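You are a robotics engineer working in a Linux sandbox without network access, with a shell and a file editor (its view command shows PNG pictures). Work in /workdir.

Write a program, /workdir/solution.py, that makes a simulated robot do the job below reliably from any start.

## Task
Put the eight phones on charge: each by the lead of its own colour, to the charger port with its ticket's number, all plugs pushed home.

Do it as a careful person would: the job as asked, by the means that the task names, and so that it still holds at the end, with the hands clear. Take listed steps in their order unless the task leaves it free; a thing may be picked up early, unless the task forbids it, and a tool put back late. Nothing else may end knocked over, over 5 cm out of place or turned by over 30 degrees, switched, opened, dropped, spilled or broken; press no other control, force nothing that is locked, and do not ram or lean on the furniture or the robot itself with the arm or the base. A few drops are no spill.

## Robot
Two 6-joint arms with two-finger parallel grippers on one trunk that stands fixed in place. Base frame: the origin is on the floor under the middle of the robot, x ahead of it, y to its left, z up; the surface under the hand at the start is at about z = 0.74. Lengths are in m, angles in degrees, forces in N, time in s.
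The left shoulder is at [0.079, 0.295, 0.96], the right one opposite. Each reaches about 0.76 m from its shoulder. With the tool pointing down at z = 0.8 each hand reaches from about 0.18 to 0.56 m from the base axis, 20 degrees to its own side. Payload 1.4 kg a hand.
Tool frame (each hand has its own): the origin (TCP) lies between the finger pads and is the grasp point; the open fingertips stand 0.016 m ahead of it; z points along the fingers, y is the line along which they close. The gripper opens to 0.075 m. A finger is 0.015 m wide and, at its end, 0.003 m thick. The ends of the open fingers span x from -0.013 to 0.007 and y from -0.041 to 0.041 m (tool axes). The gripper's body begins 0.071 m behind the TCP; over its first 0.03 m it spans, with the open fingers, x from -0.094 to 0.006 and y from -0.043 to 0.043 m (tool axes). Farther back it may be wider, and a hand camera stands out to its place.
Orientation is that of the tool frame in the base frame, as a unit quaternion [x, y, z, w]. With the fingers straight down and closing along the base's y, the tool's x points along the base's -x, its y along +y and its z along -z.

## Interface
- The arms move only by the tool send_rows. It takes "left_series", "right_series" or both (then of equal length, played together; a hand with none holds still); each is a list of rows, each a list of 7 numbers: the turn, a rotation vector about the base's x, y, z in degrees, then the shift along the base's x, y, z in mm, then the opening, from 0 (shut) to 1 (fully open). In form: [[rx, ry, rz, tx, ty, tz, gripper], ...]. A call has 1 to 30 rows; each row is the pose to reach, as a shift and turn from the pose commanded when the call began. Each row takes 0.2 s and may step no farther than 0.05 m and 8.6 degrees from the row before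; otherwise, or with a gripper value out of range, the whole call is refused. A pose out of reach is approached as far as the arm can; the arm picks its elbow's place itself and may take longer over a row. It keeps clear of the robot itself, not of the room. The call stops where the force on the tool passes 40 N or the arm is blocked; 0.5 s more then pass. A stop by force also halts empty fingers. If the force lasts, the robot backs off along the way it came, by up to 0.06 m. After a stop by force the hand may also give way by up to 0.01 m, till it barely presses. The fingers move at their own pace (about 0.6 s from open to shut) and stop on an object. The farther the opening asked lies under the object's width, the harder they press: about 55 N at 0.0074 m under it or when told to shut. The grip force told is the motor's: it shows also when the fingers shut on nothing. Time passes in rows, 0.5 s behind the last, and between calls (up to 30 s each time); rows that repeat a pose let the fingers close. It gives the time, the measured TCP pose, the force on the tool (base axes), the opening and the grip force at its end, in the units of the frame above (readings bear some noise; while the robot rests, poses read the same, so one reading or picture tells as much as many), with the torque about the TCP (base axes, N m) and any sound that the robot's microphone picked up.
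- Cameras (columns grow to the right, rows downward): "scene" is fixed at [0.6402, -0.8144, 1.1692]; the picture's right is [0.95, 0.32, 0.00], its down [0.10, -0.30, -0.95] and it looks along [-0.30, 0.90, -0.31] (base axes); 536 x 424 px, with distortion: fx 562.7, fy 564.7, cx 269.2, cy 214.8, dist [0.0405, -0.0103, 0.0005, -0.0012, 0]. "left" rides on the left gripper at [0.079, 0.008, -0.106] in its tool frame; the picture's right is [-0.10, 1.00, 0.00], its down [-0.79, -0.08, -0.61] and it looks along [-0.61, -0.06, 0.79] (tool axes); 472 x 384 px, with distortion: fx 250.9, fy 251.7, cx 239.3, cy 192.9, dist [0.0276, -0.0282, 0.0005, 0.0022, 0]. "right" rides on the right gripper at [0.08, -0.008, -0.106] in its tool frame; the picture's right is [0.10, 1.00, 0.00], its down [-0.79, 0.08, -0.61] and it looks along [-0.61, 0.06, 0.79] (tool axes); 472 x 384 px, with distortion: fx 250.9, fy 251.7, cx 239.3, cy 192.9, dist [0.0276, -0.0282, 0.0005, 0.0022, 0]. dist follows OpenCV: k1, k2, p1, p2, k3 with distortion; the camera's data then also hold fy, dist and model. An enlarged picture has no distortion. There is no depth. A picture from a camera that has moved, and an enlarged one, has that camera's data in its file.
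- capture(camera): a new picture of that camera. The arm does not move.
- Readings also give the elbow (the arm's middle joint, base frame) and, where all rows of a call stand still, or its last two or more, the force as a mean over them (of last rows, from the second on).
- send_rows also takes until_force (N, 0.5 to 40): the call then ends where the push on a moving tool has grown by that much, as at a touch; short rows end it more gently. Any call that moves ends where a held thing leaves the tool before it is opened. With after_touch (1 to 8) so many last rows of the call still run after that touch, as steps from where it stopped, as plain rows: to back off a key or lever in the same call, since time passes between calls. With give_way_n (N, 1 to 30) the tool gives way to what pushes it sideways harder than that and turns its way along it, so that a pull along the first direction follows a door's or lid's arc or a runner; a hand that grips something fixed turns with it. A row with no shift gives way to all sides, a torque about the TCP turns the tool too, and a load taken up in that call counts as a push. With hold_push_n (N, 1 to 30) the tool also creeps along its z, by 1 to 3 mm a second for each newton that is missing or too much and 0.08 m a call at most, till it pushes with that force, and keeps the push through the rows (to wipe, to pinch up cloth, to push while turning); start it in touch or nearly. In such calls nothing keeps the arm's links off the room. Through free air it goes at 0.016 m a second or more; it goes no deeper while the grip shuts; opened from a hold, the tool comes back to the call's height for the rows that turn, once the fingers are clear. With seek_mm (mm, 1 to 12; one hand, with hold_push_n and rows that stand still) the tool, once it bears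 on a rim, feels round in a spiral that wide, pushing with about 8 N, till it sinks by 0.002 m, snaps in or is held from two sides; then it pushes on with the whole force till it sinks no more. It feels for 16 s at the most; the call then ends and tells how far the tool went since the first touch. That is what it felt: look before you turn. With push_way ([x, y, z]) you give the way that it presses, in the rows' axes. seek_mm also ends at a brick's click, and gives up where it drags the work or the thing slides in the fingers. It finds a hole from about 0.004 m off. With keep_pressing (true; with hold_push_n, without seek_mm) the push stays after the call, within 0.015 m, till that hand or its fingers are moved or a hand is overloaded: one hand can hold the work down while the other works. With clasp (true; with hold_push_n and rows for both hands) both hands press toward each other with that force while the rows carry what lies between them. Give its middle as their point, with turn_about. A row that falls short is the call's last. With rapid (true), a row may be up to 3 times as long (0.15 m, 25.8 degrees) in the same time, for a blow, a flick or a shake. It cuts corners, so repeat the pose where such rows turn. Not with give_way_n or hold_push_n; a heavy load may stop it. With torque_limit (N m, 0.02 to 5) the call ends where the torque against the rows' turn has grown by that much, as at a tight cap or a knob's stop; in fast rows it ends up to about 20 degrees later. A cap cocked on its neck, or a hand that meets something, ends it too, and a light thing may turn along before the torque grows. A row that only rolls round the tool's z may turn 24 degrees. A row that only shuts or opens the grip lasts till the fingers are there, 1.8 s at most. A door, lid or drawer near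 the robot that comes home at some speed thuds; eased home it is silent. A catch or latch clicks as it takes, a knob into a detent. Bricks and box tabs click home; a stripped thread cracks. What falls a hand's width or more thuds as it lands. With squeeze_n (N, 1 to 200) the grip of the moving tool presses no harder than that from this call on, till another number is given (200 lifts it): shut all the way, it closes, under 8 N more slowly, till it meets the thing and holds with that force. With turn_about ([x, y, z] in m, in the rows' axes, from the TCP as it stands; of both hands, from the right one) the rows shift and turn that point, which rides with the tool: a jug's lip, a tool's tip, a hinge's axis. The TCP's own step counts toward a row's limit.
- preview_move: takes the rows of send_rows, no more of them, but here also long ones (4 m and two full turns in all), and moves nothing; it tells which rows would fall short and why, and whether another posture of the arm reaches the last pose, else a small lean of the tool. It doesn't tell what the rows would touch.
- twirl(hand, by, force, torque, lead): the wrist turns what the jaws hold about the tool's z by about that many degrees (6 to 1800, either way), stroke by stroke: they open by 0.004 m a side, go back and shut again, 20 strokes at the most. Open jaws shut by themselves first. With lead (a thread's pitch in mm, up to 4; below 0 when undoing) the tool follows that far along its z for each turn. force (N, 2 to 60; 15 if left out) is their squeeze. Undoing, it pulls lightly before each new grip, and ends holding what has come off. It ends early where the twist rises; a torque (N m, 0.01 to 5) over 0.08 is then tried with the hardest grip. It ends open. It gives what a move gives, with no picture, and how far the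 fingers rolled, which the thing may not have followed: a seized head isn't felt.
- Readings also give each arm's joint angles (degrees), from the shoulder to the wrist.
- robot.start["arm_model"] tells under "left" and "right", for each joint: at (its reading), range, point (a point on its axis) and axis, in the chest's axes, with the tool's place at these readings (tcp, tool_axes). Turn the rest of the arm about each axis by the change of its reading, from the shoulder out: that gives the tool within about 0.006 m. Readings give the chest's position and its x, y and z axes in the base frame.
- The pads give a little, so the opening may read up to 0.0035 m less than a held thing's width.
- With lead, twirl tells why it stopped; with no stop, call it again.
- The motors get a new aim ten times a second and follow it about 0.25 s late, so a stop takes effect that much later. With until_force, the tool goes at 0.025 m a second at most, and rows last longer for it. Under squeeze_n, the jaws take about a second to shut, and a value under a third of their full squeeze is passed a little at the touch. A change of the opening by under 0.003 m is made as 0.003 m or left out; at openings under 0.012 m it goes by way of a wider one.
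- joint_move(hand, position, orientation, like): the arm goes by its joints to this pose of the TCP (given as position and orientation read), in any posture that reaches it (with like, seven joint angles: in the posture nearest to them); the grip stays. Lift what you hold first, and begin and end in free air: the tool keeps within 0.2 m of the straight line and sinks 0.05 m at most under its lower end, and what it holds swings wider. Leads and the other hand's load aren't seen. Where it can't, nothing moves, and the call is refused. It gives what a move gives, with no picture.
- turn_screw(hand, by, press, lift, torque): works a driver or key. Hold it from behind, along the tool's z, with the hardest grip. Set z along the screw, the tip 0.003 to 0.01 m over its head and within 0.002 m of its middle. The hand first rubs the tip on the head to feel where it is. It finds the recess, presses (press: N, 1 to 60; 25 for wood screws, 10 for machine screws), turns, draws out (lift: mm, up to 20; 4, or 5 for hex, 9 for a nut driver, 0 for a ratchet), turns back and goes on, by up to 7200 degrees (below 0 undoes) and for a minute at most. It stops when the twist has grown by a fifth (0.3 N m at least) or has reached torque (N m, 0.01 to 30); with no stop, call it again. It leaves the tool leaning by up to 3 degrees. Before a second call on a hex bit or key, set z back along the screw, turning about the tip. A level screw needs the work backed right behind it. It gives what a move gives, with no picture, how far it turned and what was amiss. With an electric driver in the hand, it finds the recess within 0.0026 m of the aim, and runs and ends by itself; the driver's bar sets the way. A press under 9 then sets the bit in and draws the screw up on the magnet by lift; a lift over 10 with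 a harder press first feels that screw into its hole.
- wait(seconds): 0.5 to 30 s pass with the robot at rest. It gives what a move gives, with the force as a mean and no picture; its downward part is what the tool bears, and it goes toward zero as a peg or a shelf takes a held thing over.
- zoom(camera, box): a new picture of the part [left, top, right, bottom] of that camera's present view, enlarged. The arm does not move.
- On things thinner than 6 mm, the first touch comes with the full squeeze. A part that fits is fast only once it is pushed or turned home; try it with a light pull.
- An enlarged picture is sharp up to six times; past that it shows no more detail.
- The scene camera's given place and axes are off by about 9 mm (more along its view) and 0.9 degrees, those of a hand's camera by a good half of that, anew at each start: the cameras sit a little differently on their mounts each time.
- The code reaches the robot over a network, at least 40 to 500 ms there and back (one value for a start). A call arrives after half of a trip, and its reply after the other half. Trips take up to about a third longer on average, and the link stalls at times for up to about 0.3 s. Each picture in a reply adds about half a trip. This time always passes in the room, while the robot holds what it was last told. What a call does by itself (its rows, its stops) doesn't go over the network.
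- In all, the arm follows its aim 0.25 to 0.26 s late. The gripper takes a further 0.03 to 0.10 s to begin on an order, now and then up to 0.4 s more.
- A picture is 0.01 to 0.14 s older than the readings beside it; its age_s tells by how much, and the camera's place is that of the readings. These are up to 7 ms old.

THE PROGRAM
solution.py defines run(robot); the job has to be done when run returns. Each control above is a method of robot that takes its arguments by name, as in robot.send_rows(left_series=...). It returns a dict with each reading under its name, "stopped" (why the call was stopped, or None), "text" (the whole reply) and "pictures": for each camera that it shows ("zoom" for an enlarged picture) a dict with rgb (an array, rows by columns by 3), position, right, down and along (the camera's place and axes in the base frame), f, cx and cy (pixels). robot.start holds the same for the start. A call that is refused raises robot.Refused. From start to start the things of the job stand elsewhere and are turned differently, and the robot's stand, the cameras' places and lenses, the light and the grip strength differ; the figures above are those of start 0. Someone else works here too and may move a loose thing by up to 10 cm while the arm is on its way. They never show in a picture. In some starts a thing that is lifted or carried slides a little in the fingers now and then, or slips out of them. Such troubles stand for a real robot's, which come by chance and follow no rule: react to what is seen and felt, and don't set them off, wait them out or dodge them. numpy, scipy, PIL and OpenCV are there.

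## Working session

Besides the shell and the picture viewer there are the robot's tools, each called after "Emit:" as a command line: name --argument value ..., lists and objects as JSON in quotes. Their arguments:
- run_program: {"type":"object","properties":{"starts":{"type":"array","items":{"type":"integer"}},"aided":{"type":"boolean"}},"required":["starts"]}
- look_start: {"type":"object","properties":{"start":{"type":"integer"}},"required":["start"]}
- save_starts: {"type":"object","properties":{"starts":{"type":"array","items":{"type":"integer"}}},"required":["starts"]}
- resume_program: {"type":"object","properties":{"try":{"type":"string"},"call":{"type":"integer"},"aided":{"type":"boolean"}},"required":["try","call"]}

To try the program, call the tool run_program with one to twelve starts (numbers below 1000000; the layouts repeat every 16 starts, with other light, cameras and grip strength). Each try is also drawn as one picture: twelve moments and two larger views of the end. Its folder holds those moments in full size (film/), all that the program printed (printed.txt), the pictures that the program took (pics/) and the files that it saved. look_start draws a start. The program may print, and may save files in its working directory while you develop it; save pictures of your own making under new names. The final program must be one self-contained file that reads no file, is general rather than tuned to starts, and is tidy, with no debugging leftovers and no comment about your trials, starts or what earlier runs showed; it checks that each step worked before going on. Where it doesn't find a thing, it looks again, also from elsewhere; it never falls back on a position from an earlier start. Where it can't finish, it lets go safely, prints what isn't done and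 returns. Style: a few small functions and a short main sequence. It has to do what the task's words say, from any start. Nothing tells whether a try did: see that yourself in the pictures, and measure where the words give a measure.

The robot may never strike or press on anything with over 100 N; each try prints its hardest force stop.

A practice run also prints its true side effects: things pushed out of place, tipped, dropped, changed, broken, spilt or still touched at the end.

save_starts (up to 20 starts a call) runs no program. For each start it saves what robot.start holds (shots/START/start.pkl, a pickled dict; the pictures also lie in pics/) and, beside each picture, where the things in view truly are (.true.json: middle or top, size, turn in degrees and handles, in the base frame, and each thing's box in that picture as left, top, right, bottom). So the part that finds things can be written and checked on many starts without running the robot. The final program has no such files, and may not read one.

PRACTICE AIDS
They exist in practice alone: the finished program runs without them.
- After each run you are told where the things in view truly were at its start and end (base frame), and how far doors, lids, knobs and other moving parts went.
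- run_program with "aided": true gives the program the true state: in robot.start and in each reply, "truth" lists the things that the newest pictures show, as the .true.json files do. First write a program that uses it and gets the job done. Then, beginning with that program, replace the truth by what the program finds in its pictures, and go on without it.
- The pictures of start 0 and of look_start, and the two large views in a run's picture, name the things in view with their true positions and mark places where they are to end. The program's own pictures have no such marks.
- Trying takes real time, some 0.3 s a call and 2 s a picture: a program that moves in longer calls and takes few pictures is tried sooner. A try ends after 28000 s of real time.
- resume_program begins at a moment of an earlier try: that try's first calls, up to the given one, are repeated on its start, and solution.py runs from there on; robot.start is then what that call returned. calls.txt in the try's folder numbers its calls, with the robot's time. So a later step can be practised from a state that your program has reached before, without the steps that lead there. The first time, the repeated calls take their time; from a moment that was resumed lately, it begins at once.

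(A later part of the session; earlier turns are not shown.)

View /workdir/v/a.png

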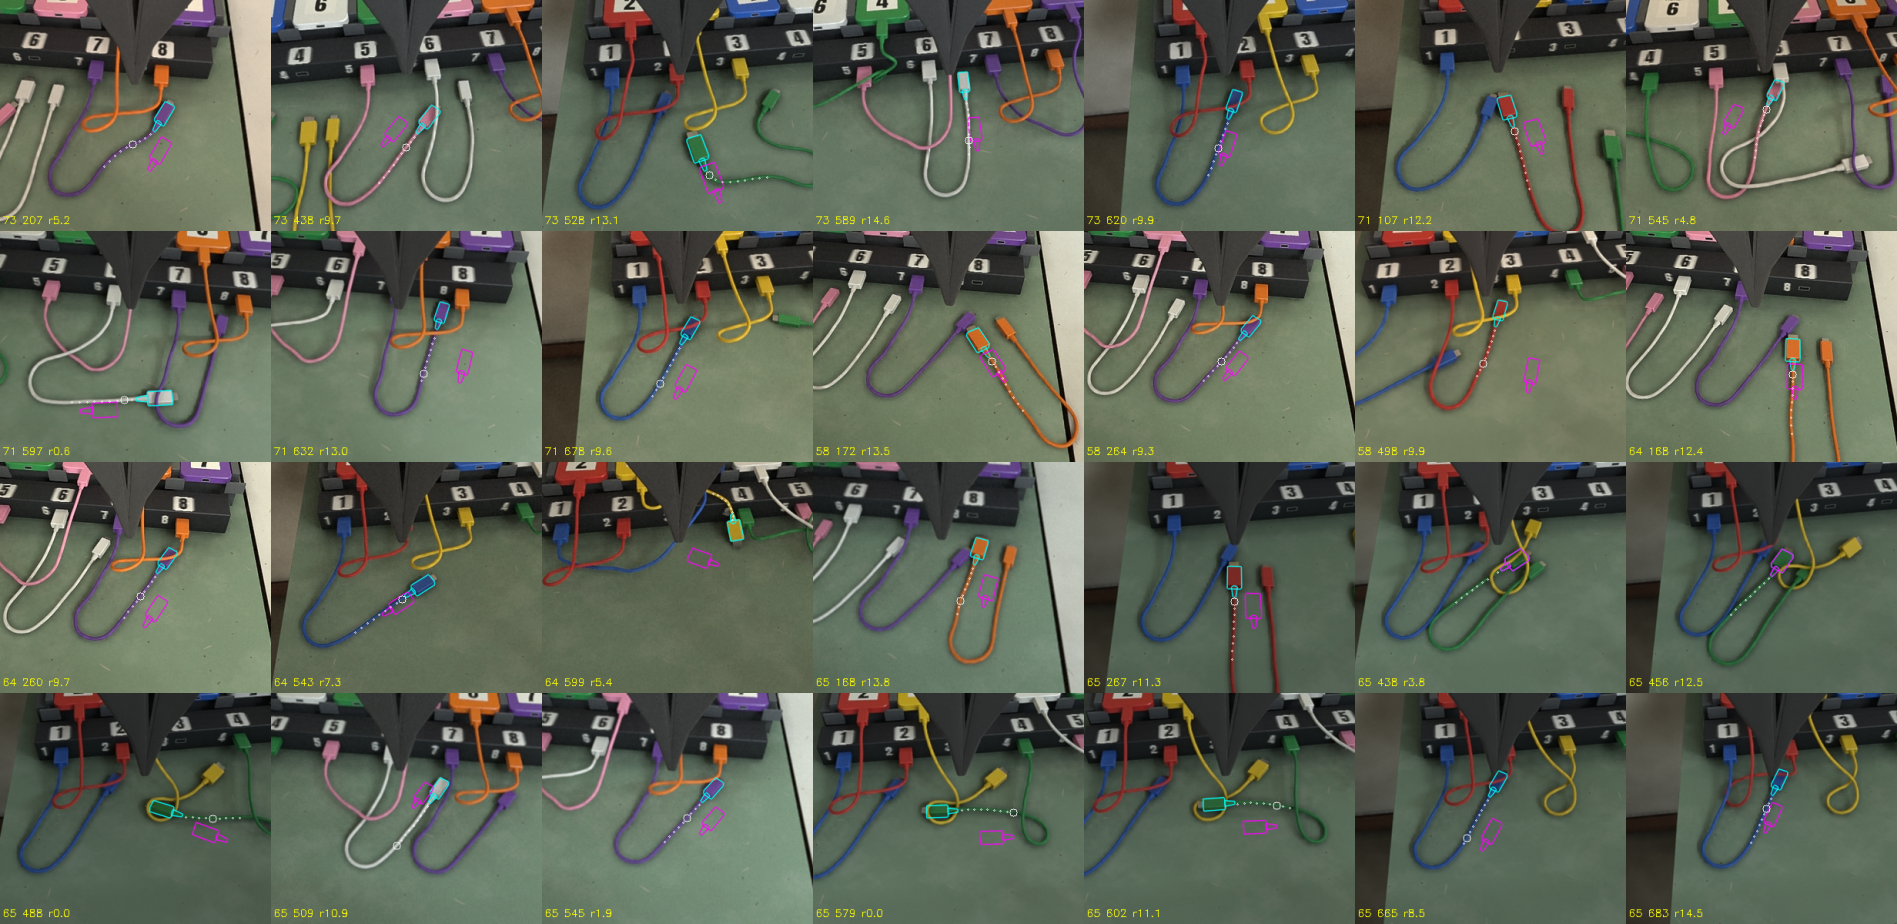

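```bash
cd /workdir && ls && wc -l src/*.py solution.py && cat mk.sh && cat src/x7.py src/dbg.py
```

```text
ba.py
ba2.py
base.py
cal.pkl
ed.py
ev_held.py
geo.py
kin.py
lay.py
lm.py
m.py
mk.sh
mock.py
mont.py
off.py
pics
res.py
runs
shots
solution.py
src
src_012
src_014
src_016
src_017
src_019
src_021
src_022
start0
summ.py
t.py
t10.py
t11.py
t12.py
t13.py
t2.py
t3.py
t4.py
t5.py
t6.py
t7.py
t8.py
t9.py
v
   422 src/a_core.py
   285 src/b_plugs.py
   743 src/c_work.py
    93 src/dbg.py
    17 src/x1.py
    39 src/x2.py
   103 src/x3.py
    21 src/x4.py
    18 src/x5.py
    13 src/x6.py
     4 src/x7.py
     9 src/x8.py
  1547 solution.py
  3314 total
#!/bin/sh
cat src/a_core.py src/b_plugs.py $(ls src/c_*.py 2>/dev/null) src/dbg.py "$@" > solution.py && python3 -c "import solution"
def resumed(robot):
    S=restore(robot); arms,plugs=S['arms'],S['plugs']; note_colours(arms)
    charge_all(arms,plugs); print('not done:',[name(p) for p in plugs if not p.home]); last_looks(arms,plugs); take_turn(None,arms)
run=guarded(lambda robot, real=run: (resumed if RESUME else real)(robot))


# ---- development only
import pickle, sys, time
LOG = []
class Spy:
    def __init__(s, robot):
        s.r = robot; s.start = robot.start; s.Refused = robot.Refused; s.n = 0; s.arms = []; s.truth = None; s.tag = ''; s.t = 0
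    def __getattr__(s, name):
        def call(**kw):
            o = getattr(s.r, name)(**kw); s.n += 1
            if o.get('truth'): s.truth = o['truth']
            s.t = o.get('time_s', s.t)
            if name in ('capture', 'zoom'):
                a = [a for a in s.arms if a.side == kw['camera']]
                p = dict(list(o['pictures'].values())[0], n=s.n, tag=s.tag, side=kw['camera'], box=kw.get('box'), truth=o.get('truth'))
                if a: p.update(place=a[0].camera(), tool=a[0].true_pose(), state=a[0].state.copy(), cov=a[0].cov.astype(np.float32), joints=a[0].joints, base=a[0].base(), width=a[0].opening)
                p['rgb'] = cv2.imencode('.png', p['rgb'])[1]
                p.pop('cov', None); p.pop('truth', None); LOG.append(p)
                if 'heard' in o['text']: say('   [%d] pic' % s.n, [l for l in o['text'].split('\n') if 'heard' in l])
            else:
                extra = [l for l in o['text'].split('\n') if not l.startswith(('left_', 'right_', 'chest', 'time_s', 'left joints', 'right joints', 'stops so far'))]
                if extra and extra != ['heard: snap']: say('   [%d]' % s.n, extra)
            return o
        return call
def mm(v): return np.round(np.array(v) * 1000, 1).tolist()
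def dg(v): return np.round(np.array(v) / DEG, 1).tolist()
def sixv(v): return f'{dg(v[:3])} {mm(v[3:])}'
NOTES = []
def say(*a): NOTES.append(' '.join(str(x) for x in a))
def dump():
    pickle.dump(LOG, open('log.pkl', 'wb')); open('notes.txt', 'w').write('\n'.join(NOTES) + '\n')
def guarded(main):
    def run(robot):
        import traceback
        try: main(Spy(robot))
        except Exception as e: say(traceback.format_exc()); print('EXC', repr(e)[:200])
        dump()
    return run
def checkpoint(robot, name, **things):
    keep = [(a.robot, a.lens, a.reply) for a in robot.arms]
    for a in robot.arms:
        a.robot = None; a.lens = dict(a.lens, rgb=np.zeros(a.lens['rgb'].shape[:2] + (0,), np.uint8)); a.reply = {k: v for k, v in a.reply.items() if k not in ('pictures', 'truth', 'arm_model')}
    SAVED[robot.n] = (name, pack(dict(things, arms=robot.arms)))
    for a, k in zip(robot.arms, keep): a.robot, a.lens, a.reply = k
    open('notes.txt', 'w').write('\n'.join(NOTES) + '\n')
    pickle.dump(SAVED, open('saved.pkl', 'wb')); say('== checkpoint', robot.n, name)
SAVED = {}
def pack(x, seen=None):
    seen = set() if seen is None else seen
    if isinstance(x, cycle): return '@cycle'
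    if isinstance(x, Shape): return ('@shape', x is WIDE)
    if isinstance(x, (list, tuple)): return type(x)(pack(v, seen) for v in x)
    if isinstance(x, dict): return {k: None if k in ('sight', 'clutter', 'from_above') else pack(v, seen) for k, v in x.items()}
    if isinstance(x, np.ndarray) and x.size > 5000: return x.astype(np.float16)
    if isinstance(x, View): return None
    if type(x).__name__ in globals() and hasattr(x, '__dict__'):
        if id(x) in seen: return ('@obj', type(x).__name__, id(x), None)
        seen.add(id(x)); return ('@obj', type(x).__name__, id(x), pack(x.__dict__, seen))
    return x
def unpack(x, seen):
    if isinstance(x, str) and x == '@cycle': return cycle(Plug.AIMS * 0.0012)
    if isinstance(x, tuple) and x and isinstance(x[0], str) and x[0] == '@shape': return WIDE if x[1] else SLIM
    if isinstance(x, tuple) and x and isinstance(x[0], str) and x[0] == '@obj':
        if x[2] not in seen:
            o = seen[x[2]] = object.__new__(globals()[x[1]]); o.__dict__.update(unpack(x[3], seen))
        return seen[x[2]]
    if isinstance(x, (list, tuple)): return type(x)(unpack(v, seen) for v in x)
    if isinstance(x, dict): return {unpack(k, seen): unpack(v, seen) for k, v in x.items()}
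    if isinstance(x, np.ndarray) and x.dtype == np.float16: return x.astype(float)
    if isinstance(x, set): return {unpack(v, seen) for v in x}
    return x
RESUME = None
def restore(robot):
    import base64, zlib
    n, things = pickle.loads(zlib.decompress(base64.b64decode(RESUME))); things = unpack(things, {})
    robot.n = n; robot.arms = things['arms']
    for a in robot.arms: a.robot = robot
    return things
NAMES = 'red yellow blue white green pink orange purple'.split()
PLAN = []
def name(p): return NAMES[p.lead][:3] + ('W' if p.shape is WIDE else 'S')
def note_plug(plug, place):
    if place is not None: LOG[-1].update(lead=plug.lead, plug=place, wide=plug.shape is WIDE)
def overview(arms):
    arms[0].robot.tag = 'over'
    for y in (0.17, -0.17): look_from(arms, [-0.168, y, 0.18], 15 * DEG)
def note_colours(arms):
    LOG.append(dict(tag='colours',n=-1,colours=arms[0].colours,white={a.side:a.white for a in arms},side=None,rgb=cv2.imencode('.png',np.zeros((2,2,3),np.uint8))[1]))
def last_looks(arms, plugs):
    arms[0].robot.tag='end'
    for y in (0.15,-0.15): look_from(arms,[-0.14,y,0.17],20*DEG)
    print('tries',sum(p.tries for p in plugs),'moves',sum(p.moves for p in plugs))
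```

```bash
cd /workdir && cat src/a_core.py
```

```text
"""Put eight phones on charge.

All places are in the rack's frame: the origin lies on the table under the middle of the charger's
front, x runs into the rack, y along it to the left, z up. Each hand camera finds its own place
from the ports and labels, and each arm learns from that how far its readings are off.
"""
from collections import namedtuple
from contextlib import suppress
from itertools import cycle, product

import cv2
import numpy as np
from scipy.ndimage import uniform_filter
from scipy.optimize import linear_sum_assignment
from scipy.spatial.transform import Rotation

X, Y, Z = np.eye(3)
DEG = np.pi / 180
TABLE = 0.74

# The rack, slot by slot from the left.
SPACING = 0.082
ROW = (3.5 - np.arange(8)) * SPACING
MARKS = {
    "port": np.array([[0.0, y, 0.020] for y in ROW]),
    "label": np.array([[0.015, y, 0.038] for y in ROW]),
    "socket": np.array([[0.0441, y - 0.028, 0.0575] for y in ROW]),
}
TICKETS = np.array([[0.0836, y - 0.028, 0.0632] for y in ROW])

# The rear corner of the fingertips, in the tool's frame.
TIP = np.array([0.006, 0.0, 0.016])
OPENING = 0.075


class Trouble(Exception):
    """A step didn't work."""


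# ---------------------------------------------------------------- geometry

def pose(turn=(0, 0, 0), shift=(0, 0, 0)):
    matrix = np.eye(4)
    matrix[:3, :3] = cv2.Rodrigues(np.array(turn, float))[0]
    matrix[:3, 3] = shift
    return matrix


def inverse(matrix):
    return np.linalg.inv(matrix)


def carry(matrix, points):
    return np.asarray(points) @ matrix[:3, :3].T + matrix[:3, 3]


def gap(start, goal):
    """The turn and the shift that lead from one pose to another, in the outer frame's axes."""
    turn = Rotation.from_matrix(goal[:3, :3] @ start[:3, :3].T).as_rotvec()
    return np.r_[turn, goal[:3, 3] - start[:3, 3]]


def shifted(matrix, shift):
    return pose(shift=shift) @ matrix


def line(start, goal, speed, turning=7.5 * DEG):
    """The poses that lead to a goal in even steps."""
    way = gap(start, goal)
    count = int(max(np.linalg.norm(way[:3]) / turning, np.linalg.norm(way[3:]) / speed)) + 1
    return [pose(way[:3] * part, start[:3, 3] + way[3:] * part) @ shifted(start, -start[:3, 3])
            for part in np.arange(1, count + 1) / count]


def hand_pose(tip, pitch, yaw=0.0):
    """The tool with its fingertips at a place, leaning forward from straight down by pitch."""
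    return pose(Z * yaw, tip) @ pose(Y * (np.pi - pitch)) @ pose(shift=-TIP)


def hand_yaw(tool):
    return np.arctan2(-tool[0, 1], tool[1, 1])


def refine(mean, cov, misfit, start=None, scales=(30, 10, 4, 2, 2)):
    """The likeliest state and its covariance, from a prior and misfits in units of their noise."""
    state = np.array(mean if start is None else start, float)
    prior = info = np.linalg.inv(cov)
    for scale in scales:
        miss = misfit(state)
        slope = np.array([misfit(state + step) - miss for step in np.eye(len(state)) * 1e-6]).T * 1e6
        weight = 1 / (1 + (miss / scale) ** 2)
        info = prior + slope.T @ (weight[:, None] * slope)
        state -= np.linalg.solve(info, slope.T @ (weight * miss) + prior @ (state - mean))
    return state, np.linalg.inv(info)


def disc(size):
    return cv2.getStructuringElement(cv2.MORPH_ELLIPSE, (size, size))


def peak_offset(before, at, after):
    return (before - after) / (2 * np.minimum(before - 2 * at + after, -1e-9))


# ---------------------------------------------------------------- pictures

class View:
    """A picture, its lens, and the pose of its camera."""

    def __init__(self, picture, place):
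        self.rgb = picture["rgb"].astype(np.float32)
        self.focal = np.array([picture["f"], picture.get("fy", picture["f"])], float)
        self.centre = np.array([picture["cx"], picture["cy"]]) - 0.5
        self.dist = np.array(picture.get("dist", np.zeros(5)), float)
        self.place = place

    def project(self, points, place=None):
        local = carry(inverse(self.place if place is None else place), points)
        x, y = np.moveaxis(local[..., :2] / np.maximum(local[..., 2:], 1e-3), -1, 0)
        k1, k2, p1, p2, k3 = self.dist
        r2 = np.minimum(x * x + y * y, 2.0)
        grow = 1 + r2 * (k1 + r2 * (k2 + r2 * k3))
        u = x * grow + 2 * p1 * x * y + p2 * (r2 + 2 * x * x)
        v = y * grow + 2 * p2 * x * y + p1 * (r2 + 2 * y * y)
        return np.stack([u, v], -1) * self.focal + self.centre

    def holds(self, pixels, margin=0):
        size = np.array(self.rgb.shape[1::-1])
        return np.all((pixels >= margin) & (pixels <= size - 1 - margin), axis=-1)

    def pixel_size(self, point):
        return max(carry(inverse(self.place), point)[2], 1e-3) / self.focal[0]

    def sample(self, pixels, image=None):
        return cv2.remap(self.rgb if image is None else image, pixels.astype(np.float32), None,
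                         cv2.INTER_LINEAR)

    def flatten(self, points, image=None):
        """What the picture shows at a grid of places."""
        return self.sample(self.project(points), image)


def grid(centre, across, up, columns, rows):
    """Places round a centre, so many steps to each side."""
    a, b = np.meshgrid(np.arange(-columns, columns + 1), np.arange(-rows, rows + 1))
    return centre + a[..., None] * across + b[..., None] * up


def mark_pattern(kind, step):
    """How a mark of the rack looks, the part of it that counts, and its upright direction."""
    half, up = {"port": ((0.010, 0.0057), Z), "socket": ((0.0072, 0.0035), Z),
                "label": ((0.019, 0.0148), X)}[kind]
    spots = np.abs(grid(0, X * step, Y * step, int(half[0] / step), int(half[1] / step)))

    def box(width, height):
        inside = np.clip((np.array([width, height]) / 2 - spots[..., :2]) / step + 0.5, 0, 1)
        return inside.prod(-1).astype(np.float32)

    if kind == "port":
        return box(0.0145, 0.0069) - 1.15 * box(0.013, 0.0053), box(1, 1), up
    if kind == "socket":
        return -box(0.0088, 0.0034), box(1, 1), up
    return box(0.0277, 0.0248), 1 - np.ceil(box(0.016, 0.023)), up


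def mark_scores(view, kind, centre, reach):
    """Places within reach (across, up) of a centre, and how like a mark the picture is at each."""
    size = view.pixel_size(centre)
    step = max(size / 2, 0.0004 if kind == "label" else 0.00015, min(reach) / 60)
    pattern, mask, up = mark_pattern(kind, step)
    tall = step / np.linalg.norm(view.project(centre + up * step) - view.project(centre))
    pattern = cv2.GaussianBlur(pattern, (0, 0), 0.7 * size / step, sigmaY=min(0.7 * tall / step, 8))
    columns, rows = (np.array(reach) / step).astype(int) + 1
    spots = grid(centre, Y * step, up * step, columns + pattern.shape[1] // 2, rows + pattern.shape[0] // 2)
    flat = view.flatten(spots)
    flat = flat.max(2) if kind == "socket" else flat.mean(2)
    scores = cv2.matchTemplate(flat, pattern, cv2.TM_CCOEFF_NORMED, mask=mask)
    scores[~(np.abs(scores) <= 1)] = 0
    return grid(centre, Y * step, up * step, columns, rows), scores


def find_mark(view, kind, centre, reach):
    """The pixel of a mark that should lie within reach of a place, or None."""
    if not view.holds(view.project(centre), 4) or view.pixel_size(centre) * view.focal[0] < 0.05:
        return None
    spots, scores = mark_scores(view, kind, centre, (reach, reach))
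    i, j = np.unravel_index(scores.argmax(), scores.shape)
    if scores[i, j] < 0.84 or not (0 < i < len(scores) - 1 and 0 < j < len(scores[0]) - 1):
        return None
    return view.project(spots[i, j] + (spots[i, j + 1] - spots[i, j]) * peak_offset(*scores[i, j - 1:j + 2])
                        + (spots[i + 1, j] - spots[i, j]) * peak_offset(*scores[i - 1:i + 2, j]))


def find_fingertip(view, pixel, reach):
    """The end of a dark finger near a pixel, against the mat. Fingers point up the picture."""
    corner = np.maximum(pixel - reach, 0).astype(int)
    window = cv2.GaussianBlur(view.rgb, (0, 0), 1.0)[corner[1]:int(pixel[1]) + reach, corner[0]:int(pixel[0]) + reach]
    mat = np.median(view.rgb[:int(pixel[1])], axis=(0, 1))
    relative = window / mat
    grey = relative[..., 1] < 0.955 * relative[..., ::2].mean(2)
    dark = grey & (relative[..., 1] < 0.8) & (np.ptp(window, axis=2) < 0.3 * window.max(2))
    parts = cv2.connectedComponents(cv2.morphologyEx(dark.astype(np.uint8), cv2.MORPH_OPEN, disc(5)))[1]
    rows, columns = np.nonzero(parts == np.bincount(parts[-1], minlength=2)[1:].argmax() + 1)
    if not len(rows) or rows.min() == 0:
        return None
    end = rows <= rows.min() + 2
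    return corner + [columns[end].mean(), rows[end].mean() - 1.5]


# ---------------------------------------------------------------- the arms

class Arm:
    """One arm, with a running estimate of how its true pose differs from its readings."""

    JOINTS = [0, 1, 3, 4, 5, 6]
    # The estimate: joint offsets, sag under gravity, the camera's mount, the rack's place, play.
    OFFSET, SAG, MOUNT, RACK, PLAY = slice(0, 6), slice(6, 9), slice(9, 15), slice(15, 19), slice(19, 25)
    PLAY_SIZE = np.r_[[0.25 * DEG] * 3, [0.001] * 3]
    DOUBT = np.r_[[0.01 * DEG, 0.7 * DEG, 0.7 * DEG, 3.5 * DEG, 2 * DEG, 3.5 * DEG], [0.02, 0.03, 0.06],
                  [0.7 * DEG] * 3, [0.005, 0.005, 0.009], [4 * DEG, 0.05, 0.05, 0.004], PLAY_SIZE]

    def __init__(self, robot, side):
        self.robot, self.side, self.sign = robot, side, 1 if side == "left" else -1
        start, model = robot.start, robot.start["arm_model"][side]
        self.axes = np.array(model["axis"])[self.JOINTS]
        self.axes /= np.linalg.norm(self.axes, axis=1, keepdims=True)
        self.points = np.array(model["point"])[self.JOINTS]
        self.home = np.array(model["at"])[self.JOINTS] * DEG
        self.limits = np.array(model["range"])[self.JOINTS] * DEG
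        self.chest = pose(shift=start["chest position"])
        self.tool = pose(Rotation.from_matrix(np.array(model["tool_axes"]).T).as_rotvec(), model["tcp"])
        self.lens = start["pictures"][side]
        turn = Rotation.from_matrix(np.array([self.lens[k] for k in ("right", "down", "along")]).T)
        self.mount = inverse(self.chest @ self.tool) @ pose(turn.as_rotvec(), self.lens["position"])
        self.state, self.cov = np.zeros(25), np.diag(self.DOUBT ** 2)
        self.state[self.RACK] = [0, 0.52, 0.1, TABLE]
        self.joints, self.reply, self.opening = self.home, start, OPENING
        self.parked, self.heard, self.white, self.colours = False, set(), np.ones(3), None

    def call(self, control, **arguments):
        try:
            reply = getattr(self.robot, control)(**arguments)
        except self.robot.Refused as refusal:
            raise Trouble(str(refusal))
        self.heard |= {sound for sound in ("snap", "pop") if sound in reply["text"]}
        return reply

    def chain(self, joints):
        """The tool's pose in the base frame, and each joint's axis and a point on it."""
        link, axes, points = self.chest, [], []
        for axis, point, angle in zip(self.axes, self.points, joints - self.home):
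            axes.append(link[:3, :3] @ axis)
            points.append(carry(link, point))
            turn = pose(axis * angle)
            turn[:3, 3] = point - turn[:3, :3] @ point
            link = link @ turn
        return link @ self.tool, np.array(axes), np.array(points)

    def levers(self, joints):
        tool, axes, points = self.chain(joints)
        weight = (tool[:3, 3] + points[5]) / 2
        return (np.cross(weight - points[1:4], -Z) * axes[1:4]).sum(1) - [0.35, 0.25, 0.0]

    def base(self, state=None):
        """The robot's base frame, seen from the rack."""
        rack = (self.state if state is None else state)[self.RACK]
        return inverse(pose(Z * rack[0], rack[1:]))

    def true_pose(self, joints=None, state=None, levers=None):
        joints = self.joints if joints is None else joints
        state = self.state if state is None else state
        levers = self.levers(joints) if levers is None else levers
        bent = joints + state[self.OFFSET] + np.r_[0, state[self.SAG] * levers, 0, 0]
        return self.base(state) @ self.chain(bent)[0] @ pose(*state[self.PLAY].reshape(2, 3))

    def camera_on_tool(self, state=None):
        return self.mount @ pose(*(self.state if state is None else state)[self.MOUNT].reshape(2, 3))

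    def camera(self):
        return self.true_pose() @ self.camera_on_tool()

    def solve(self, goal):
        """The joint readings at which the tool truly has a pose, or None if it is out of reach."""
        joints = np.array([0, 30, 100, 30, 90, 0]) * DEG
        for _ in range(30):
            miss = gap(self.true_pose(joints), goal)
            if np.abs(miss).max() < 2e-5:
                inside = (joints > self.limits[:, 0] + 3 * DEG) & (joints < self.limits[:, 1] - 3 * DEG)
                return joints if inside.all() and joints[2] > 28 * DEG else None
            tool, axes, points = self.chain(joints)
            turn = self.base()[:3, :3].T
            slope = np.hstack([axes @ turn, np.cross(axes, tool[:3, 3] - points) @ turn]).T
            step = np.linalg.solve(slope.T @ slope + 1e-6 * np.eye(6), slope.T @ miss)
            joints = joints + step / max(1, np.abs(step).max() / 0.4)
        return None

    def note(self, reply):
        """Take in new readings. The farther the arm went, the less is known of its play."""
        joints = np.array(reply[self.side + "_joint angles"])[self.JOINTS] * DEG
        keep = np.ones(25)
        keep[self.PLAY] = 0.85 * np.exp(-np.abs(joints - self.joints).max() / (25 * DEG))
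        self.state = self.state * keep
        self.cov = self.cov * np.outer(keep, keep) + np.diag((1 - keep ** 2) * self.DOUBT ** 2)
        self.joints, self.reply = joints, reply

    def reading(self, name):
        return np.array(self.reply[f"{self.side}_{name}"])

    def play(self, way):
        """Go from the first of some poses, in the readings' terms, through the others: one a row."""
        for first in range(0, len(way) - 1, 30):
            steps = [gap(way[first], goal) for goal in way[first + 1:first + 31]]
            rows = [np.r_[step[:3] / DEG, step[3:] * 1000, self.opening / OPENING].round(4).tolist() for step in steps]
            self.note(self.call("send_rows", **{self.side + "_series": rows}))
            if self.reply["stopped"]:
                raise Trouble(self.reply["stopped"])

    def reach(self, goal):
        joints = self.solve(goal)
        if joints is None:
            raise Trouble("out of reach")
        return joints

    def move(self, *goals, speed=0.035, rest=1):
        """Go through true poses in straight lines."""
        way = [self.chain(self.joints)[0]]
        for goal in goals:
            way += line(way[-1], self.chain(self.reach(goal))[0], speed)
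        self.play(way + way[-1:] * rest)

    def set_opening(self, width):
        self.opening = width
        self.play([np.eye(4)] * 2)

    def let_go(self):
        """If the fingers are down among the cords, open them a little and draw them straight up."""
        height = 0.1 - carry(self.true_pose(), TIP)[2]
        if height > 0.005:
            self.set_opening(self.opening or float(self.reading("width")) + 0.012)
            now = self.chain(self.joints)[0]
            self.play([now] + line(now, shifted(now, Z * (height + 0.005)), 0.02))

    def learn(self, view, points, pixels, noise):
        """Correct the estimate so that known places fall on their pixels."""
        levers = self.levers(self.joints)

        def misfit(state):
            place = self.true_pose(state=state, levers=levers) @ self.camera_on_tool(state)
            return (view.project(points, place) - pixels).ravel() / noise
        return refine(self.state, self.cov, misfit)

    def locate(self, view, doubts=(0.02,)):
        """Find the camera's place from the marks in its picture. Gives how many it found."""
        settled, found = (self.state, self.cov), []
        for reach, kinds in [(doubt, ["label"]) for doubt in (*doubts, 0.012)] + [(0.005, MARKS), (0.002, MARKS)]:
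            marks = [(point, find_mark(view, kind, point, reach)) for kind in kinds for point in MARKS[kind]]
            found = [(point, pixel) for point, pixel in marks if pixel is not None]
            if found:
                self.state, self.cov = settled
                self.state, self.cov = self.learn(view, *map(np.array, zip(*found)), 0.2)
                view.place = self.camera()
        return len(found)

    def capture(self):
        return View(self.call("capture", camera=self.side)["pictures"][self.side], self.camera())

    def look(self):
        view = self.capture()
        self.locate(view)
        return view

    def zoom(self, point, times):
        """An enlarged picture round a place."""
        view = View(self.lens, self.camera())
        size = np.array(view.rgb.shape[1::-1])
        corner = np.clip(view.project(point) - size / times / 2, 0, size - size / times)
        box = [int(value) for value in (*corner, *(corner + size / times))]
        return View(self.call("zoom", camera=self.side, box=box)["pictures"]["zoom"], view.place)

    def assume_rack(self, view, shift, state, cov):
        """Start afresh from an earlier estimate, with the rack moved along by a shift."""
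        place = shifted(view.place, -shift)
        rack = self.state[self.RACK] + np.r_[0, self.base()[:3, :3].T @ shift]
        self.state, self.cov, view.place = state.copy(), cov, place
        self.state[self.RACK] = rack
        return self.locate(view, (0.038, 0.025))

    def find_rack(self):
        """Lock on to the label ahead, then count along the row to its end on this arm's side."""
        state, cov = self.state.copy(), self.cov
        end, outward = MARKS["label"][0 if self.sign > 0 else -1], self.sign * SPACING * Y
        for x, y in ((0.33, 0.15), (0.30, 0.22), (0.28, 0.1), (0.36, 0.28), (0.25, 0.2)):
            self.state, self.cov = state.copy(), cov
            self.move(self.base() @ hand_pose([x, 0.1 + self.sign * y, 0.93], 35 * DEG))
            view = self.capture()
            ahead = np.r_[view.place[:2, 3] + [0.32, -self.sign * 0.03], end[2]]
            spots, scores = mark_scores(view, "label", ahead, (0.08, 0.16))
            shifts = spots[np.unravel_index(scores.argmax(), scores.shape)] - MARKS["label"]
            if self.assume_rack(view, min(shifts, key=np.linalg.norm), state, cov) < 5:
                continue
            last = max(n for n in range(-7, 8) if n == -7 or find_mark(view, "label", end + n * outward, 0.008) is not None)
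            if view.holds(view.project(end + (last + 1) * outward), 12):
                if self.assume_rack(view, last * outward, state, cov) >= 6:
                    return view
        raise Trouble("the charger wasn't found")

    def find_fingers(self):
        """Find how the camera sits on the hand from where it sees the open fingertips."""
        corners = TIP + np.outer([-1, 1], Y) * (self.reading("width") / 2 + 0.0023)
        view = self.zoom(carry(self.true_pose(), TIP), 2.0)
        expected = view.project(corners, self.camera_on_tool())
        pixels = [find_fingertip(view, pixel, 60) for pixel in expected]
        if any(pixel is None for pixel in pixels):
            return False

        def misfit(state):
            return (view.project(corners, self.camera_on_tool(state)) - pixels).ravel() / 0.8
        state, cov = refine(self.state, self.cov, misfit, scales=(1e3,) * 3)
        if np.abs(misfit(state)).max() > 3 or np.abs(state[self.MOUNT][3:]).max() > 0.03:
            return False
        self.state, self.cov = state, cov
        return True
```

```bash
cd /workdir && cat src/b_plugs.py
```

```text
# ---------------------------------------------------------------- phones and colours

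def chroma(rgb):
    """Hue and saturation as a point in a plane, with greys at the origin."""
    red, green, blue = np.moveaxis(rgb / (rgb.max(-1, keepdims=True) + 0.03), -1, 0)
    return np.stack([red - (green + blue) / 2, 0.866 * (green - blue)], -1)


def label_white(view):
    patches = [view.flatten(grid(label, Y * 0.001, X * 0.001, 11, 9)).reshape(-1, 3)
               for label in MARKS["label"] if view.holds(view.project(label), 15)]
    return np.median([np.percentile(patch, 80, axis=0) for patch in patches], axis=0)


def digit_shape(view, centre, half_width, half_length):
    """The big dark figure on a white card that lies flat, scaled to a common height."""
    step = 0.00025
    card = view.flatten(grid(centre, Y * step, X * step, int(half_width / step), int(half_length / step))).mean(2)
    ink = 1 - np.clip(card / np.percentile(card, 80), 0, 1)
    _, parts, stats, _ = cv2.connectedComponentsWithStats((ink > 0.4).astype(np.uint8))
    if len(stats) < 2:
        return np.zeros(28 * 36)
    left, top, width, height, _ = stats[1 + stats[1:, cv2.CC_STAT_AREA].argmax()]
    spots = grid([left + (width - 1) / 2, top + (height - 1) / 2], X[:2] * height / 32, Y[:2] * height / 32, 14, 17)
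    shape = cv2.GaussianBlur(view.sample(spots, ink), (0, 0), 1.2).ravel()
    return (shape - shape.mean()) / np.linalg.norm(shape - shape.mean())


def phone_colour(view, slot):
    return np.median(view.flatten(grid(TICKETS[slot] - X * 0.031, Y * 0.001, X * 0.001, 20, 3)), axis=(0, 1))


def read_rack(arms):
    """For each phone, its colour and the slot of the port whose number is on its ticket."""
    for height in (0.16, 0.18, 0.14):
        colours, tickets, labels = [], [], []
        for slot in range(8):
            if slot % 2 == 0:
                arm, view = look_from(arms, [-0.03, ROW[slot] - 0.055, height], 30 * DEG)
                arm.white = label_white(view)
            view = arm.zoom((MARKS["label"][slot] * 2 + TICKETS[slot]) / 3, 2.8)
            colours.append(phone_colour(view, slot) / arm.white)
            tickets.append(digit_shape(view, TICKETS[slot], 0.016, 0.02))
            labels.append(digit_shape(view, MARKS["label"][slot], 0.0115, 0.0112))
        alike = np.array(tickets) @ np.array(labels).T
        ports = linear_sum_assignment(-alike)[1]
        if alike[range(8), ports].min() > 0.9:
            return np.array(colours), ports
    raise Trouble("the tickets couldn't be read")


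def colour_masks(view, white, colours):
    """For each lead, how much each pixel looks like it. The last of the colours is the mat's."""
    rgb = cv2.GaussianBlur(view.rgb, (0, 0), 0.6) / np.float32(white)
    tint = chroma(rgb)
    apart = np.array([np.hypot(tint[..., 0] - a, tint[..., 1] - b) for a, b in np.float32(chroma(colours))])
    masks = [np.clip(0.5 + (np.delete(apart, lead, 0).min(0) - apart[lead]) / 0.08, 0, 1) for lead in range(8)]
    # The white lead is told from grey things by its brightness against the mat.
    pale = np.linalg.norm(chroma(colours), axis=1).argmin()
    mat = rgb[..., 1][apart[-1] < 0.04]
    bright = rgb.min(-1) / (np.median(mat) if len(mat) > 0.1 * apart[0].size else np.percentile(rgb, 97) / 2)
    masks[pale] = np.clip(masks[pale] + np.clip(bright - 1.3, 0, 1) * 3 * (apart[pale] < 0.16), 0, 1)
    masks[pale] *= np.clip((bright - 0.75) / 0.35, 0, 1)
    return np.float32(masks)


# ---------------------------------------------------------------- plugs

class Shape:
    """A kind of plug. Its frame: the middle of the body's front, x along the tongue, z up."""

    def __init__(self, length, width, height, tongue):
        self.length, self.width, self.height, self.tongue = length, width, height, tongue
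        angles = np.array([0, 45, 90, 90, 135, 180, 180, 225, 270, 270, 315, 360]) * DEG
        corners = np.repeat([[1, 1], [-1, 1], [-1, -1], [1, -1]], 3, axis=0) * (np.array([width, height]) / 2 - 0.0014)
        ring = np.c_[np.cos(angles), np.sin(angles)]
        self.body = np.vstack([np.c_[np.full(12, x), corners + ring * radius]
                               for x, radius in ((0, 0.0014), (0.001 - length, 0.0014), (-length, 0.0005))])
        self.boot = np.vstack([np.c_[np.full(12, -length - x), ring * radius] for x, radius in ((0, 0.0035), (0.008, 0.0023), (0.012, 0.0018))])

    def lying(self, x, y, yaw, on_edge=False):
        return pose(Z * yaw, [x, y, (self.width if on_edge else self.height) / 2]) @ pose(X * on_edge * np.pi / 2)


ALL_ROUND = np.arange(0, 360, 10) * DEG
WIDE, SLIM = Shape(0.026, 0.017, 0.0095, 0.009), Shape(0.026, 0.013, 0.0085, 0.006)


def paint(size, *point_sets):
    """The pixels that some convex outlines cover."""
    canvas = np.zeros(size, np.uint8)
    for points in point_sets:
        cv2.fillConvexPoly(canvas, cv2.convexHull(np.round(points * 16).astype(np.int32)), 1, shift=4)
    return canvas


def cord_behind(view, mask, shape, place):
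    """How clearly the mask holds a thin cord that leaves a plug's boot, straight or bent."""
    lengths, bends = np.meshgrid(np.arange(4, 29, 2) * 0.001, np.linspace(-70, 70, 20))
    normals = np.stack([np.sin(lengths * bends), np.cos(lengths * bends), 0 * bends], -1)
    boot = pose(Z * heading(place), carry(place, -X * (shape.length + 0.01)) - Z * 0.001)
    arcs = [carry(boot, (Y - normals) / bends[..., None] + normals * aside) for aside in (0, -0.005, 0.005)]
    cord, left, right = [view.flatten(arc, mask) for arc in arcs]
    seen = view.holds(view.project(arcs[0])).sum(1)
    return min(((cord * (1 - (left + right) / 2)).sum(1) / np.maximum(seen, 3)).max() / 0.75, 1)


def match_plug(view, mask, shape, centre, reach, yaws, on_edge=False):
    """The lying pose near a place that best covers the mask, and how well it does."""
    step, half, eye = 0.001, 32, view.place[:3, 3]
    centre = np.r_[centre[:2], 0.0045]
    spots = grid(centre, X * step, Y * step, half + int(reach / step), half + int(reach / step))
    flat = view.flatten(spots, mask) * (spots[..., 0] < 0.012)
    best = (-1, None)
    for yaw in yaws:
        place = shape.lying(*centre[:2], yaw, on_edge) @ pose(shift=X * shape.length / 2)
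        rays = [carry(place, part) - eye for part in (shape.body, shape.boot)]
        body, boot = [(eye + ray * (centre[2] - eye[2]) / ray[:, 2:] - centre)[:, :2] / step + half for ray in rays]
        inside = paint((2 * half + 1,) * 2, body, boot)
        around = cv2.dilate(paint(inside.shape, body), disc(9)) & ~inside
        scores = cv2.matchTemplate(flat, np.float32((inside - 1.0 * around) / inside.sum()), cv2.TM_CCORR)
        i, j = np.unravel_index(scores.argmax(), scores.shape)
        place = shifted(place, spots[i + half, j + half] - centre)
        score = scores[i, j] - 0.05 * on_edge - 0.15 * (1 - cord_behind(view, mask, shape, place))
        if score > best[0]:
            best = score, place
    return best


def outline_points(view, shape, place):
    """Points round the body's outline, in the plug's frame, and the outward direction at each."""
    pixels = view.project(carry(place, shape.body))
    hull = cv2.convexHull(pixels.astype(np.float32), returnPoints=False).ravel()
    boot = cv2.convexHull(view.project(carry(place, shape.boot)).astype(np.float32))
    size, points, normals = view.pixel_size(place[:3, 3]), [], []
    for first, second in zip(hull, np.roll(hull, -1)):
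        along = pixels[second] - pixels[first]
        normal = np.array([along[1], -along[0]]) / max(np.linalg.norm(along), 1e-6)
        count = int(np.linalg.norm(along) * size / 0.0006 + 0.5)
        for part in (np.arange(count) + 0.5) / max(count, 1):
            if cv2.pointPolygonTest(boot, tuple(pixels[first] + part * along), True) * size < -0.001:
                points.append(shape.body[first] * (1 - part) + shape.body[second] * part)
                normals.append(normal * np.sign(normal @ (pixels[first] - pixels.mean(0))))
    return np.array(points), np.array(normals)


def between_fingers(view, shape, place, tool, points):
    """Which points of a held plug the fingers don't hide."""
    eye = carry(inverse(place), view.place[:3, 3])
    depth = carry(inverse(tool) @ place, np.vstack([eye, points]))[:, 0] - TIP[0]
    passing = eye[1] + (points[:, 1] - eye[1]) * depth[0] / (depth[0] - depth[1:])
    return (depth[1:] > 0.001) | (np.abs(passing) < shape.width / 2 - 0.0008)


def edges_near(view, mask, pixels, normals, reach):
    """Where the mask, or else any even patch, ends near each pixel, and whether it clearly does."""
    steps = np.arange(-2 * reach - 6, 2 * reach + 7) / 2
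    places = pixels[:, None] + steps[:, None] * normals[:, None]
    kernel = np.array([[1, 2, 2, 2, 2, 2, 0, -2, -2, -2, -2, -2, -1]], np.float32) / 11
    contrast = np.abs(cv2.filter2D(np.log(view.sample(places) + 15), -1, kernel)).max(2)
    drops = 0.6 * cv2.filter2D(view.sample(places, mask), -1, kernel) + 0.5 * np.tanh(contrast / 0.4)
    best = 6 + (drops - 0.2 * np.abs(steps) / reach)[:, 6:-6].argmax(1)
    rows = np.arange(len(pixels))
    fine = np.clip(peak_offset(*(drops[rows, best + k] for k in (-1, 0, 1))), -1, 1)
    return pixels + (steps[best] + fine / 2)[:, None] * normals, (drops[rows, best] > 0.25) & view.holds(pixels, 3)


def undimmed(view, mask, body):
    """Dark fingers mirror a plug's colour, so pixels much dimmer than its body count less."""
    value = cv2.GaussianBlur(view.rgb.max(2), (0, 0), 0.6)
    inside = paint(mask.shape, view.project(body)) * mask > 0.8
    return mask * np.clip(value / np.percentile(value[inside], 30) / 0.6, 0, 1) ** 2 if inside.any() else mask


def fit_plug(sights, shape, expected, doubt, tool=None):
    """The pose at which a plug's outline lies on its masks in some views, and the share of it that does.

    The doubt tells how far it may be turned and shifted from the expected pose, about its middle.
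    The state's last number is how much wider than the plug its outline looks."""
    middle = pose(shift=-X * shape.length / 2)

    def placed(state):
        return expected @ middle @ pose(state[:3], state[3:6]) @ inverse(middle)

    def misfit(state):
        place = placed(state)
        return np.concatenate([(((view.project(carry(place, points)) - edges) * normals).sum(1) * size + state[6]) * clear / 0.0004
                               for view, size, points, normals, edges, clear in outlines])
    state = np.zeros(7)
    sights = [(view, undimmed(view, mask, carry(expected, shape.body))) for view, mask in sights]
    for reach in (0.004, 0.003, 0.0015, 0.001):
        place, outlines = placed(state), []
        for view, mask in sights:
            size, (points, normals) = view.pixel_size(place[:3, 3]), outline_points(view, shape, place)
            if tool is not None:
                seen = between_fingers(view, shape, place, tool, points)
                points, normals = points[seen], normals[seen]
            edges = edges_near(view, mask, view.project(carry(place, points)), normals, int(reach / size) + 2)
            outlines.append((view, size, points, normals, *edges))
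        state = refine(np.zeros(7), np.diag(np.r_[doubt, 0.00015] ** 2), misfit, state, (reach / 0.0016,) * 2)[0]
    allowed = np.concatenate([clear * (0.75 + size / 0.0008) for _, size, *_, clear in outlines])
    return placed(state), np.mean(np.abs(misfit(state)) < allowed)


def best_fit(sights, shape, starts, doubt, tool=None):
    return max((fit_plug(sights, shape, start, doubt, tool) for start in starts), key=lambda fit: fit[1])


def fit_lying(sight, shape, start):
    """Fit a plug that lies flat. Where its twin touches it, the start may be a plug's width off."""
    upright, across = np.abs(start[2, :3]), np.cross(Z, start[:3, 0])
    doubt = np.r_[DEG + upright * 10 * DEG, 0.0043 - upright * 0.004]
    fit = fit_plug([sight], shape, start, doubt)
    if fit[1] > 0.8:
        return fit
    other = best_fit([sight], shape, [shifted(start, across * aside) for aside in (-0.014, -0.007, 0.007, 0.014)], doubt)
    return other if other[1] > fit[1] + 0.1 else fit


def best_match(view, mask, shape, centre, yaws):
    return max((match_plug(view, mask, shape, centre, 0.014, yaws, on_edge) for on_edge in (False, True)),
               key=lambda match: match[0])


def plug_spots(view, mask):
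    """The few places on the table where the mask is thick and stands alone."""
    spots = grid(np.array([-0.13, view.place[1, 3], 0.0045]), X * 0.001, Y * 0.001, 160, 240)
    flat = view.flatten(spots, mask) * (spots[..., 0] < 0.012)
    flat -= cv2.dilate(cv2.erode(flat, disc(45)), disc(61)).clip(0, flat)
    thick = cv2.GaussianBlur(cv2.blur(flat, (13, 13)) - cv2.blur(flat, (61, 61)), (0, 0), 1.5)
    peaks = np.argwhere((thick > 0.25) & (thick == cv2.dilate(thick, disc(31))))
    return [spots[i, j] for i, j in sorted(peaks, key=lambda peak: -thick[tuple(peak)])[:4]]


def likely_plugs(view, mask, shapes):
    """Scores, kinds and poses of what may be lying plugs of some kinds, the best first."""
    matches = [[best_match(view, mask, shape, spot, ALL_ROUND) for shape in shapes] for spot in plug_spots(view, mask)]
    scores = np.array([[score for score, _ in match] for match in matches]).reshape(-1, len(shapes))
    # The clear finds are of different kinds.
    kinds, clear = scores.argmax(1), np.flatnonzero(scores.max(1) > 0.6)
    rows, columns = linear_sum_assignment(-scores[clear])
    kinds[clear[rows]] = columns
    found = [(match[kind][0], shapes[kind], match[kind][1]) for match, kind in zip(matches, kinds)]
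    return sorted([(score, shape, place) for score, shape, place in found
                   if score > 0.38 and view.holds(view.project(carry(place, shape.body)), 15).all()],
                  key=lambda find: -find[0])


def raised_poses(sights, shape, near):
    """Poses for a plug that may be propped up or hang in the air, from its masks in several pictures."""
    step, steps = 0.0015, np.arange(-30, 31)
    centre = np.r_[near[:2], 0.03]
    cube = centre + np.stack(np.meshgrid(steps, steps, steps, indexing="ij"), -1) * step
    filled = np.mean([view.flatten(cube.reshape(61, -1, 3), mask) for view, mask in sights], 0).reshape(cube.shape[:3])
    filled *= (cube[..., 2] > -0.002) & (cube[..., 0] < 0.002)
    middles = np.array(np.unravel_index(uniform_filter(filled, 7).argsort(None)[-400:], filled.shape)).T
    points = np.vstack([shape.body * [0.96, 0.85, 0.85], np.outer(np.arange(2, 20, 2) * 0.001 + shape.length, -X)])
    found = []
    for angles in product(range(0, 360, 15), range(-15, 61, 15), range(-60, 91, 30)):
        place = pose(Rotation.from_euler("ZYX", angles, degrees=True).as_rotvec()) @ pose(shift=X * shape.length / 2)
        cells = np.clip(middles[:, None] + np.round(carry(place, points) / step).astype(int), 0, 60)
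        scores = filled[cells[..., 0], cells[..., 1], cells[..., 2]].mean(1)
        found.append((scores.max(), shifted(place, cube[tuple(middles[scores.argmax()])])))
    return [place for _, place in sorted(found, key=lambda match: -match[0])[:8]]


def bridged(cord):
    """Where a cord passes unseen: it runs on in a line to both sides. Pixels are millimetres."""
    cord, passing = cv2.dilate(cord, disc(3)), np.zeros_like(cord)
    for angle, half_gap in product(ALL_ROUND[:18], (4, 7, 11, 15)):
        steps = np.outer([-1, 1], half_gap + np.array([0, 3, 6])).ravel()
        kernel = np.zeros((45, 45), np.uint8)
        kernel[tuple(22 + np.int32(np.round(np.outer([np.sin(angle), np.cos(angle)], steps))))] = 1
        passing |= cv2.erode(cord, kernel, borderValue=0)
    return passing & ~cord


def heading(place):
    return np.arctan2(place[1, 0], place[0, 0])


def wrapped(angle):
    return (angle + np.pi) % (2 * np.pi) - np.pi
```

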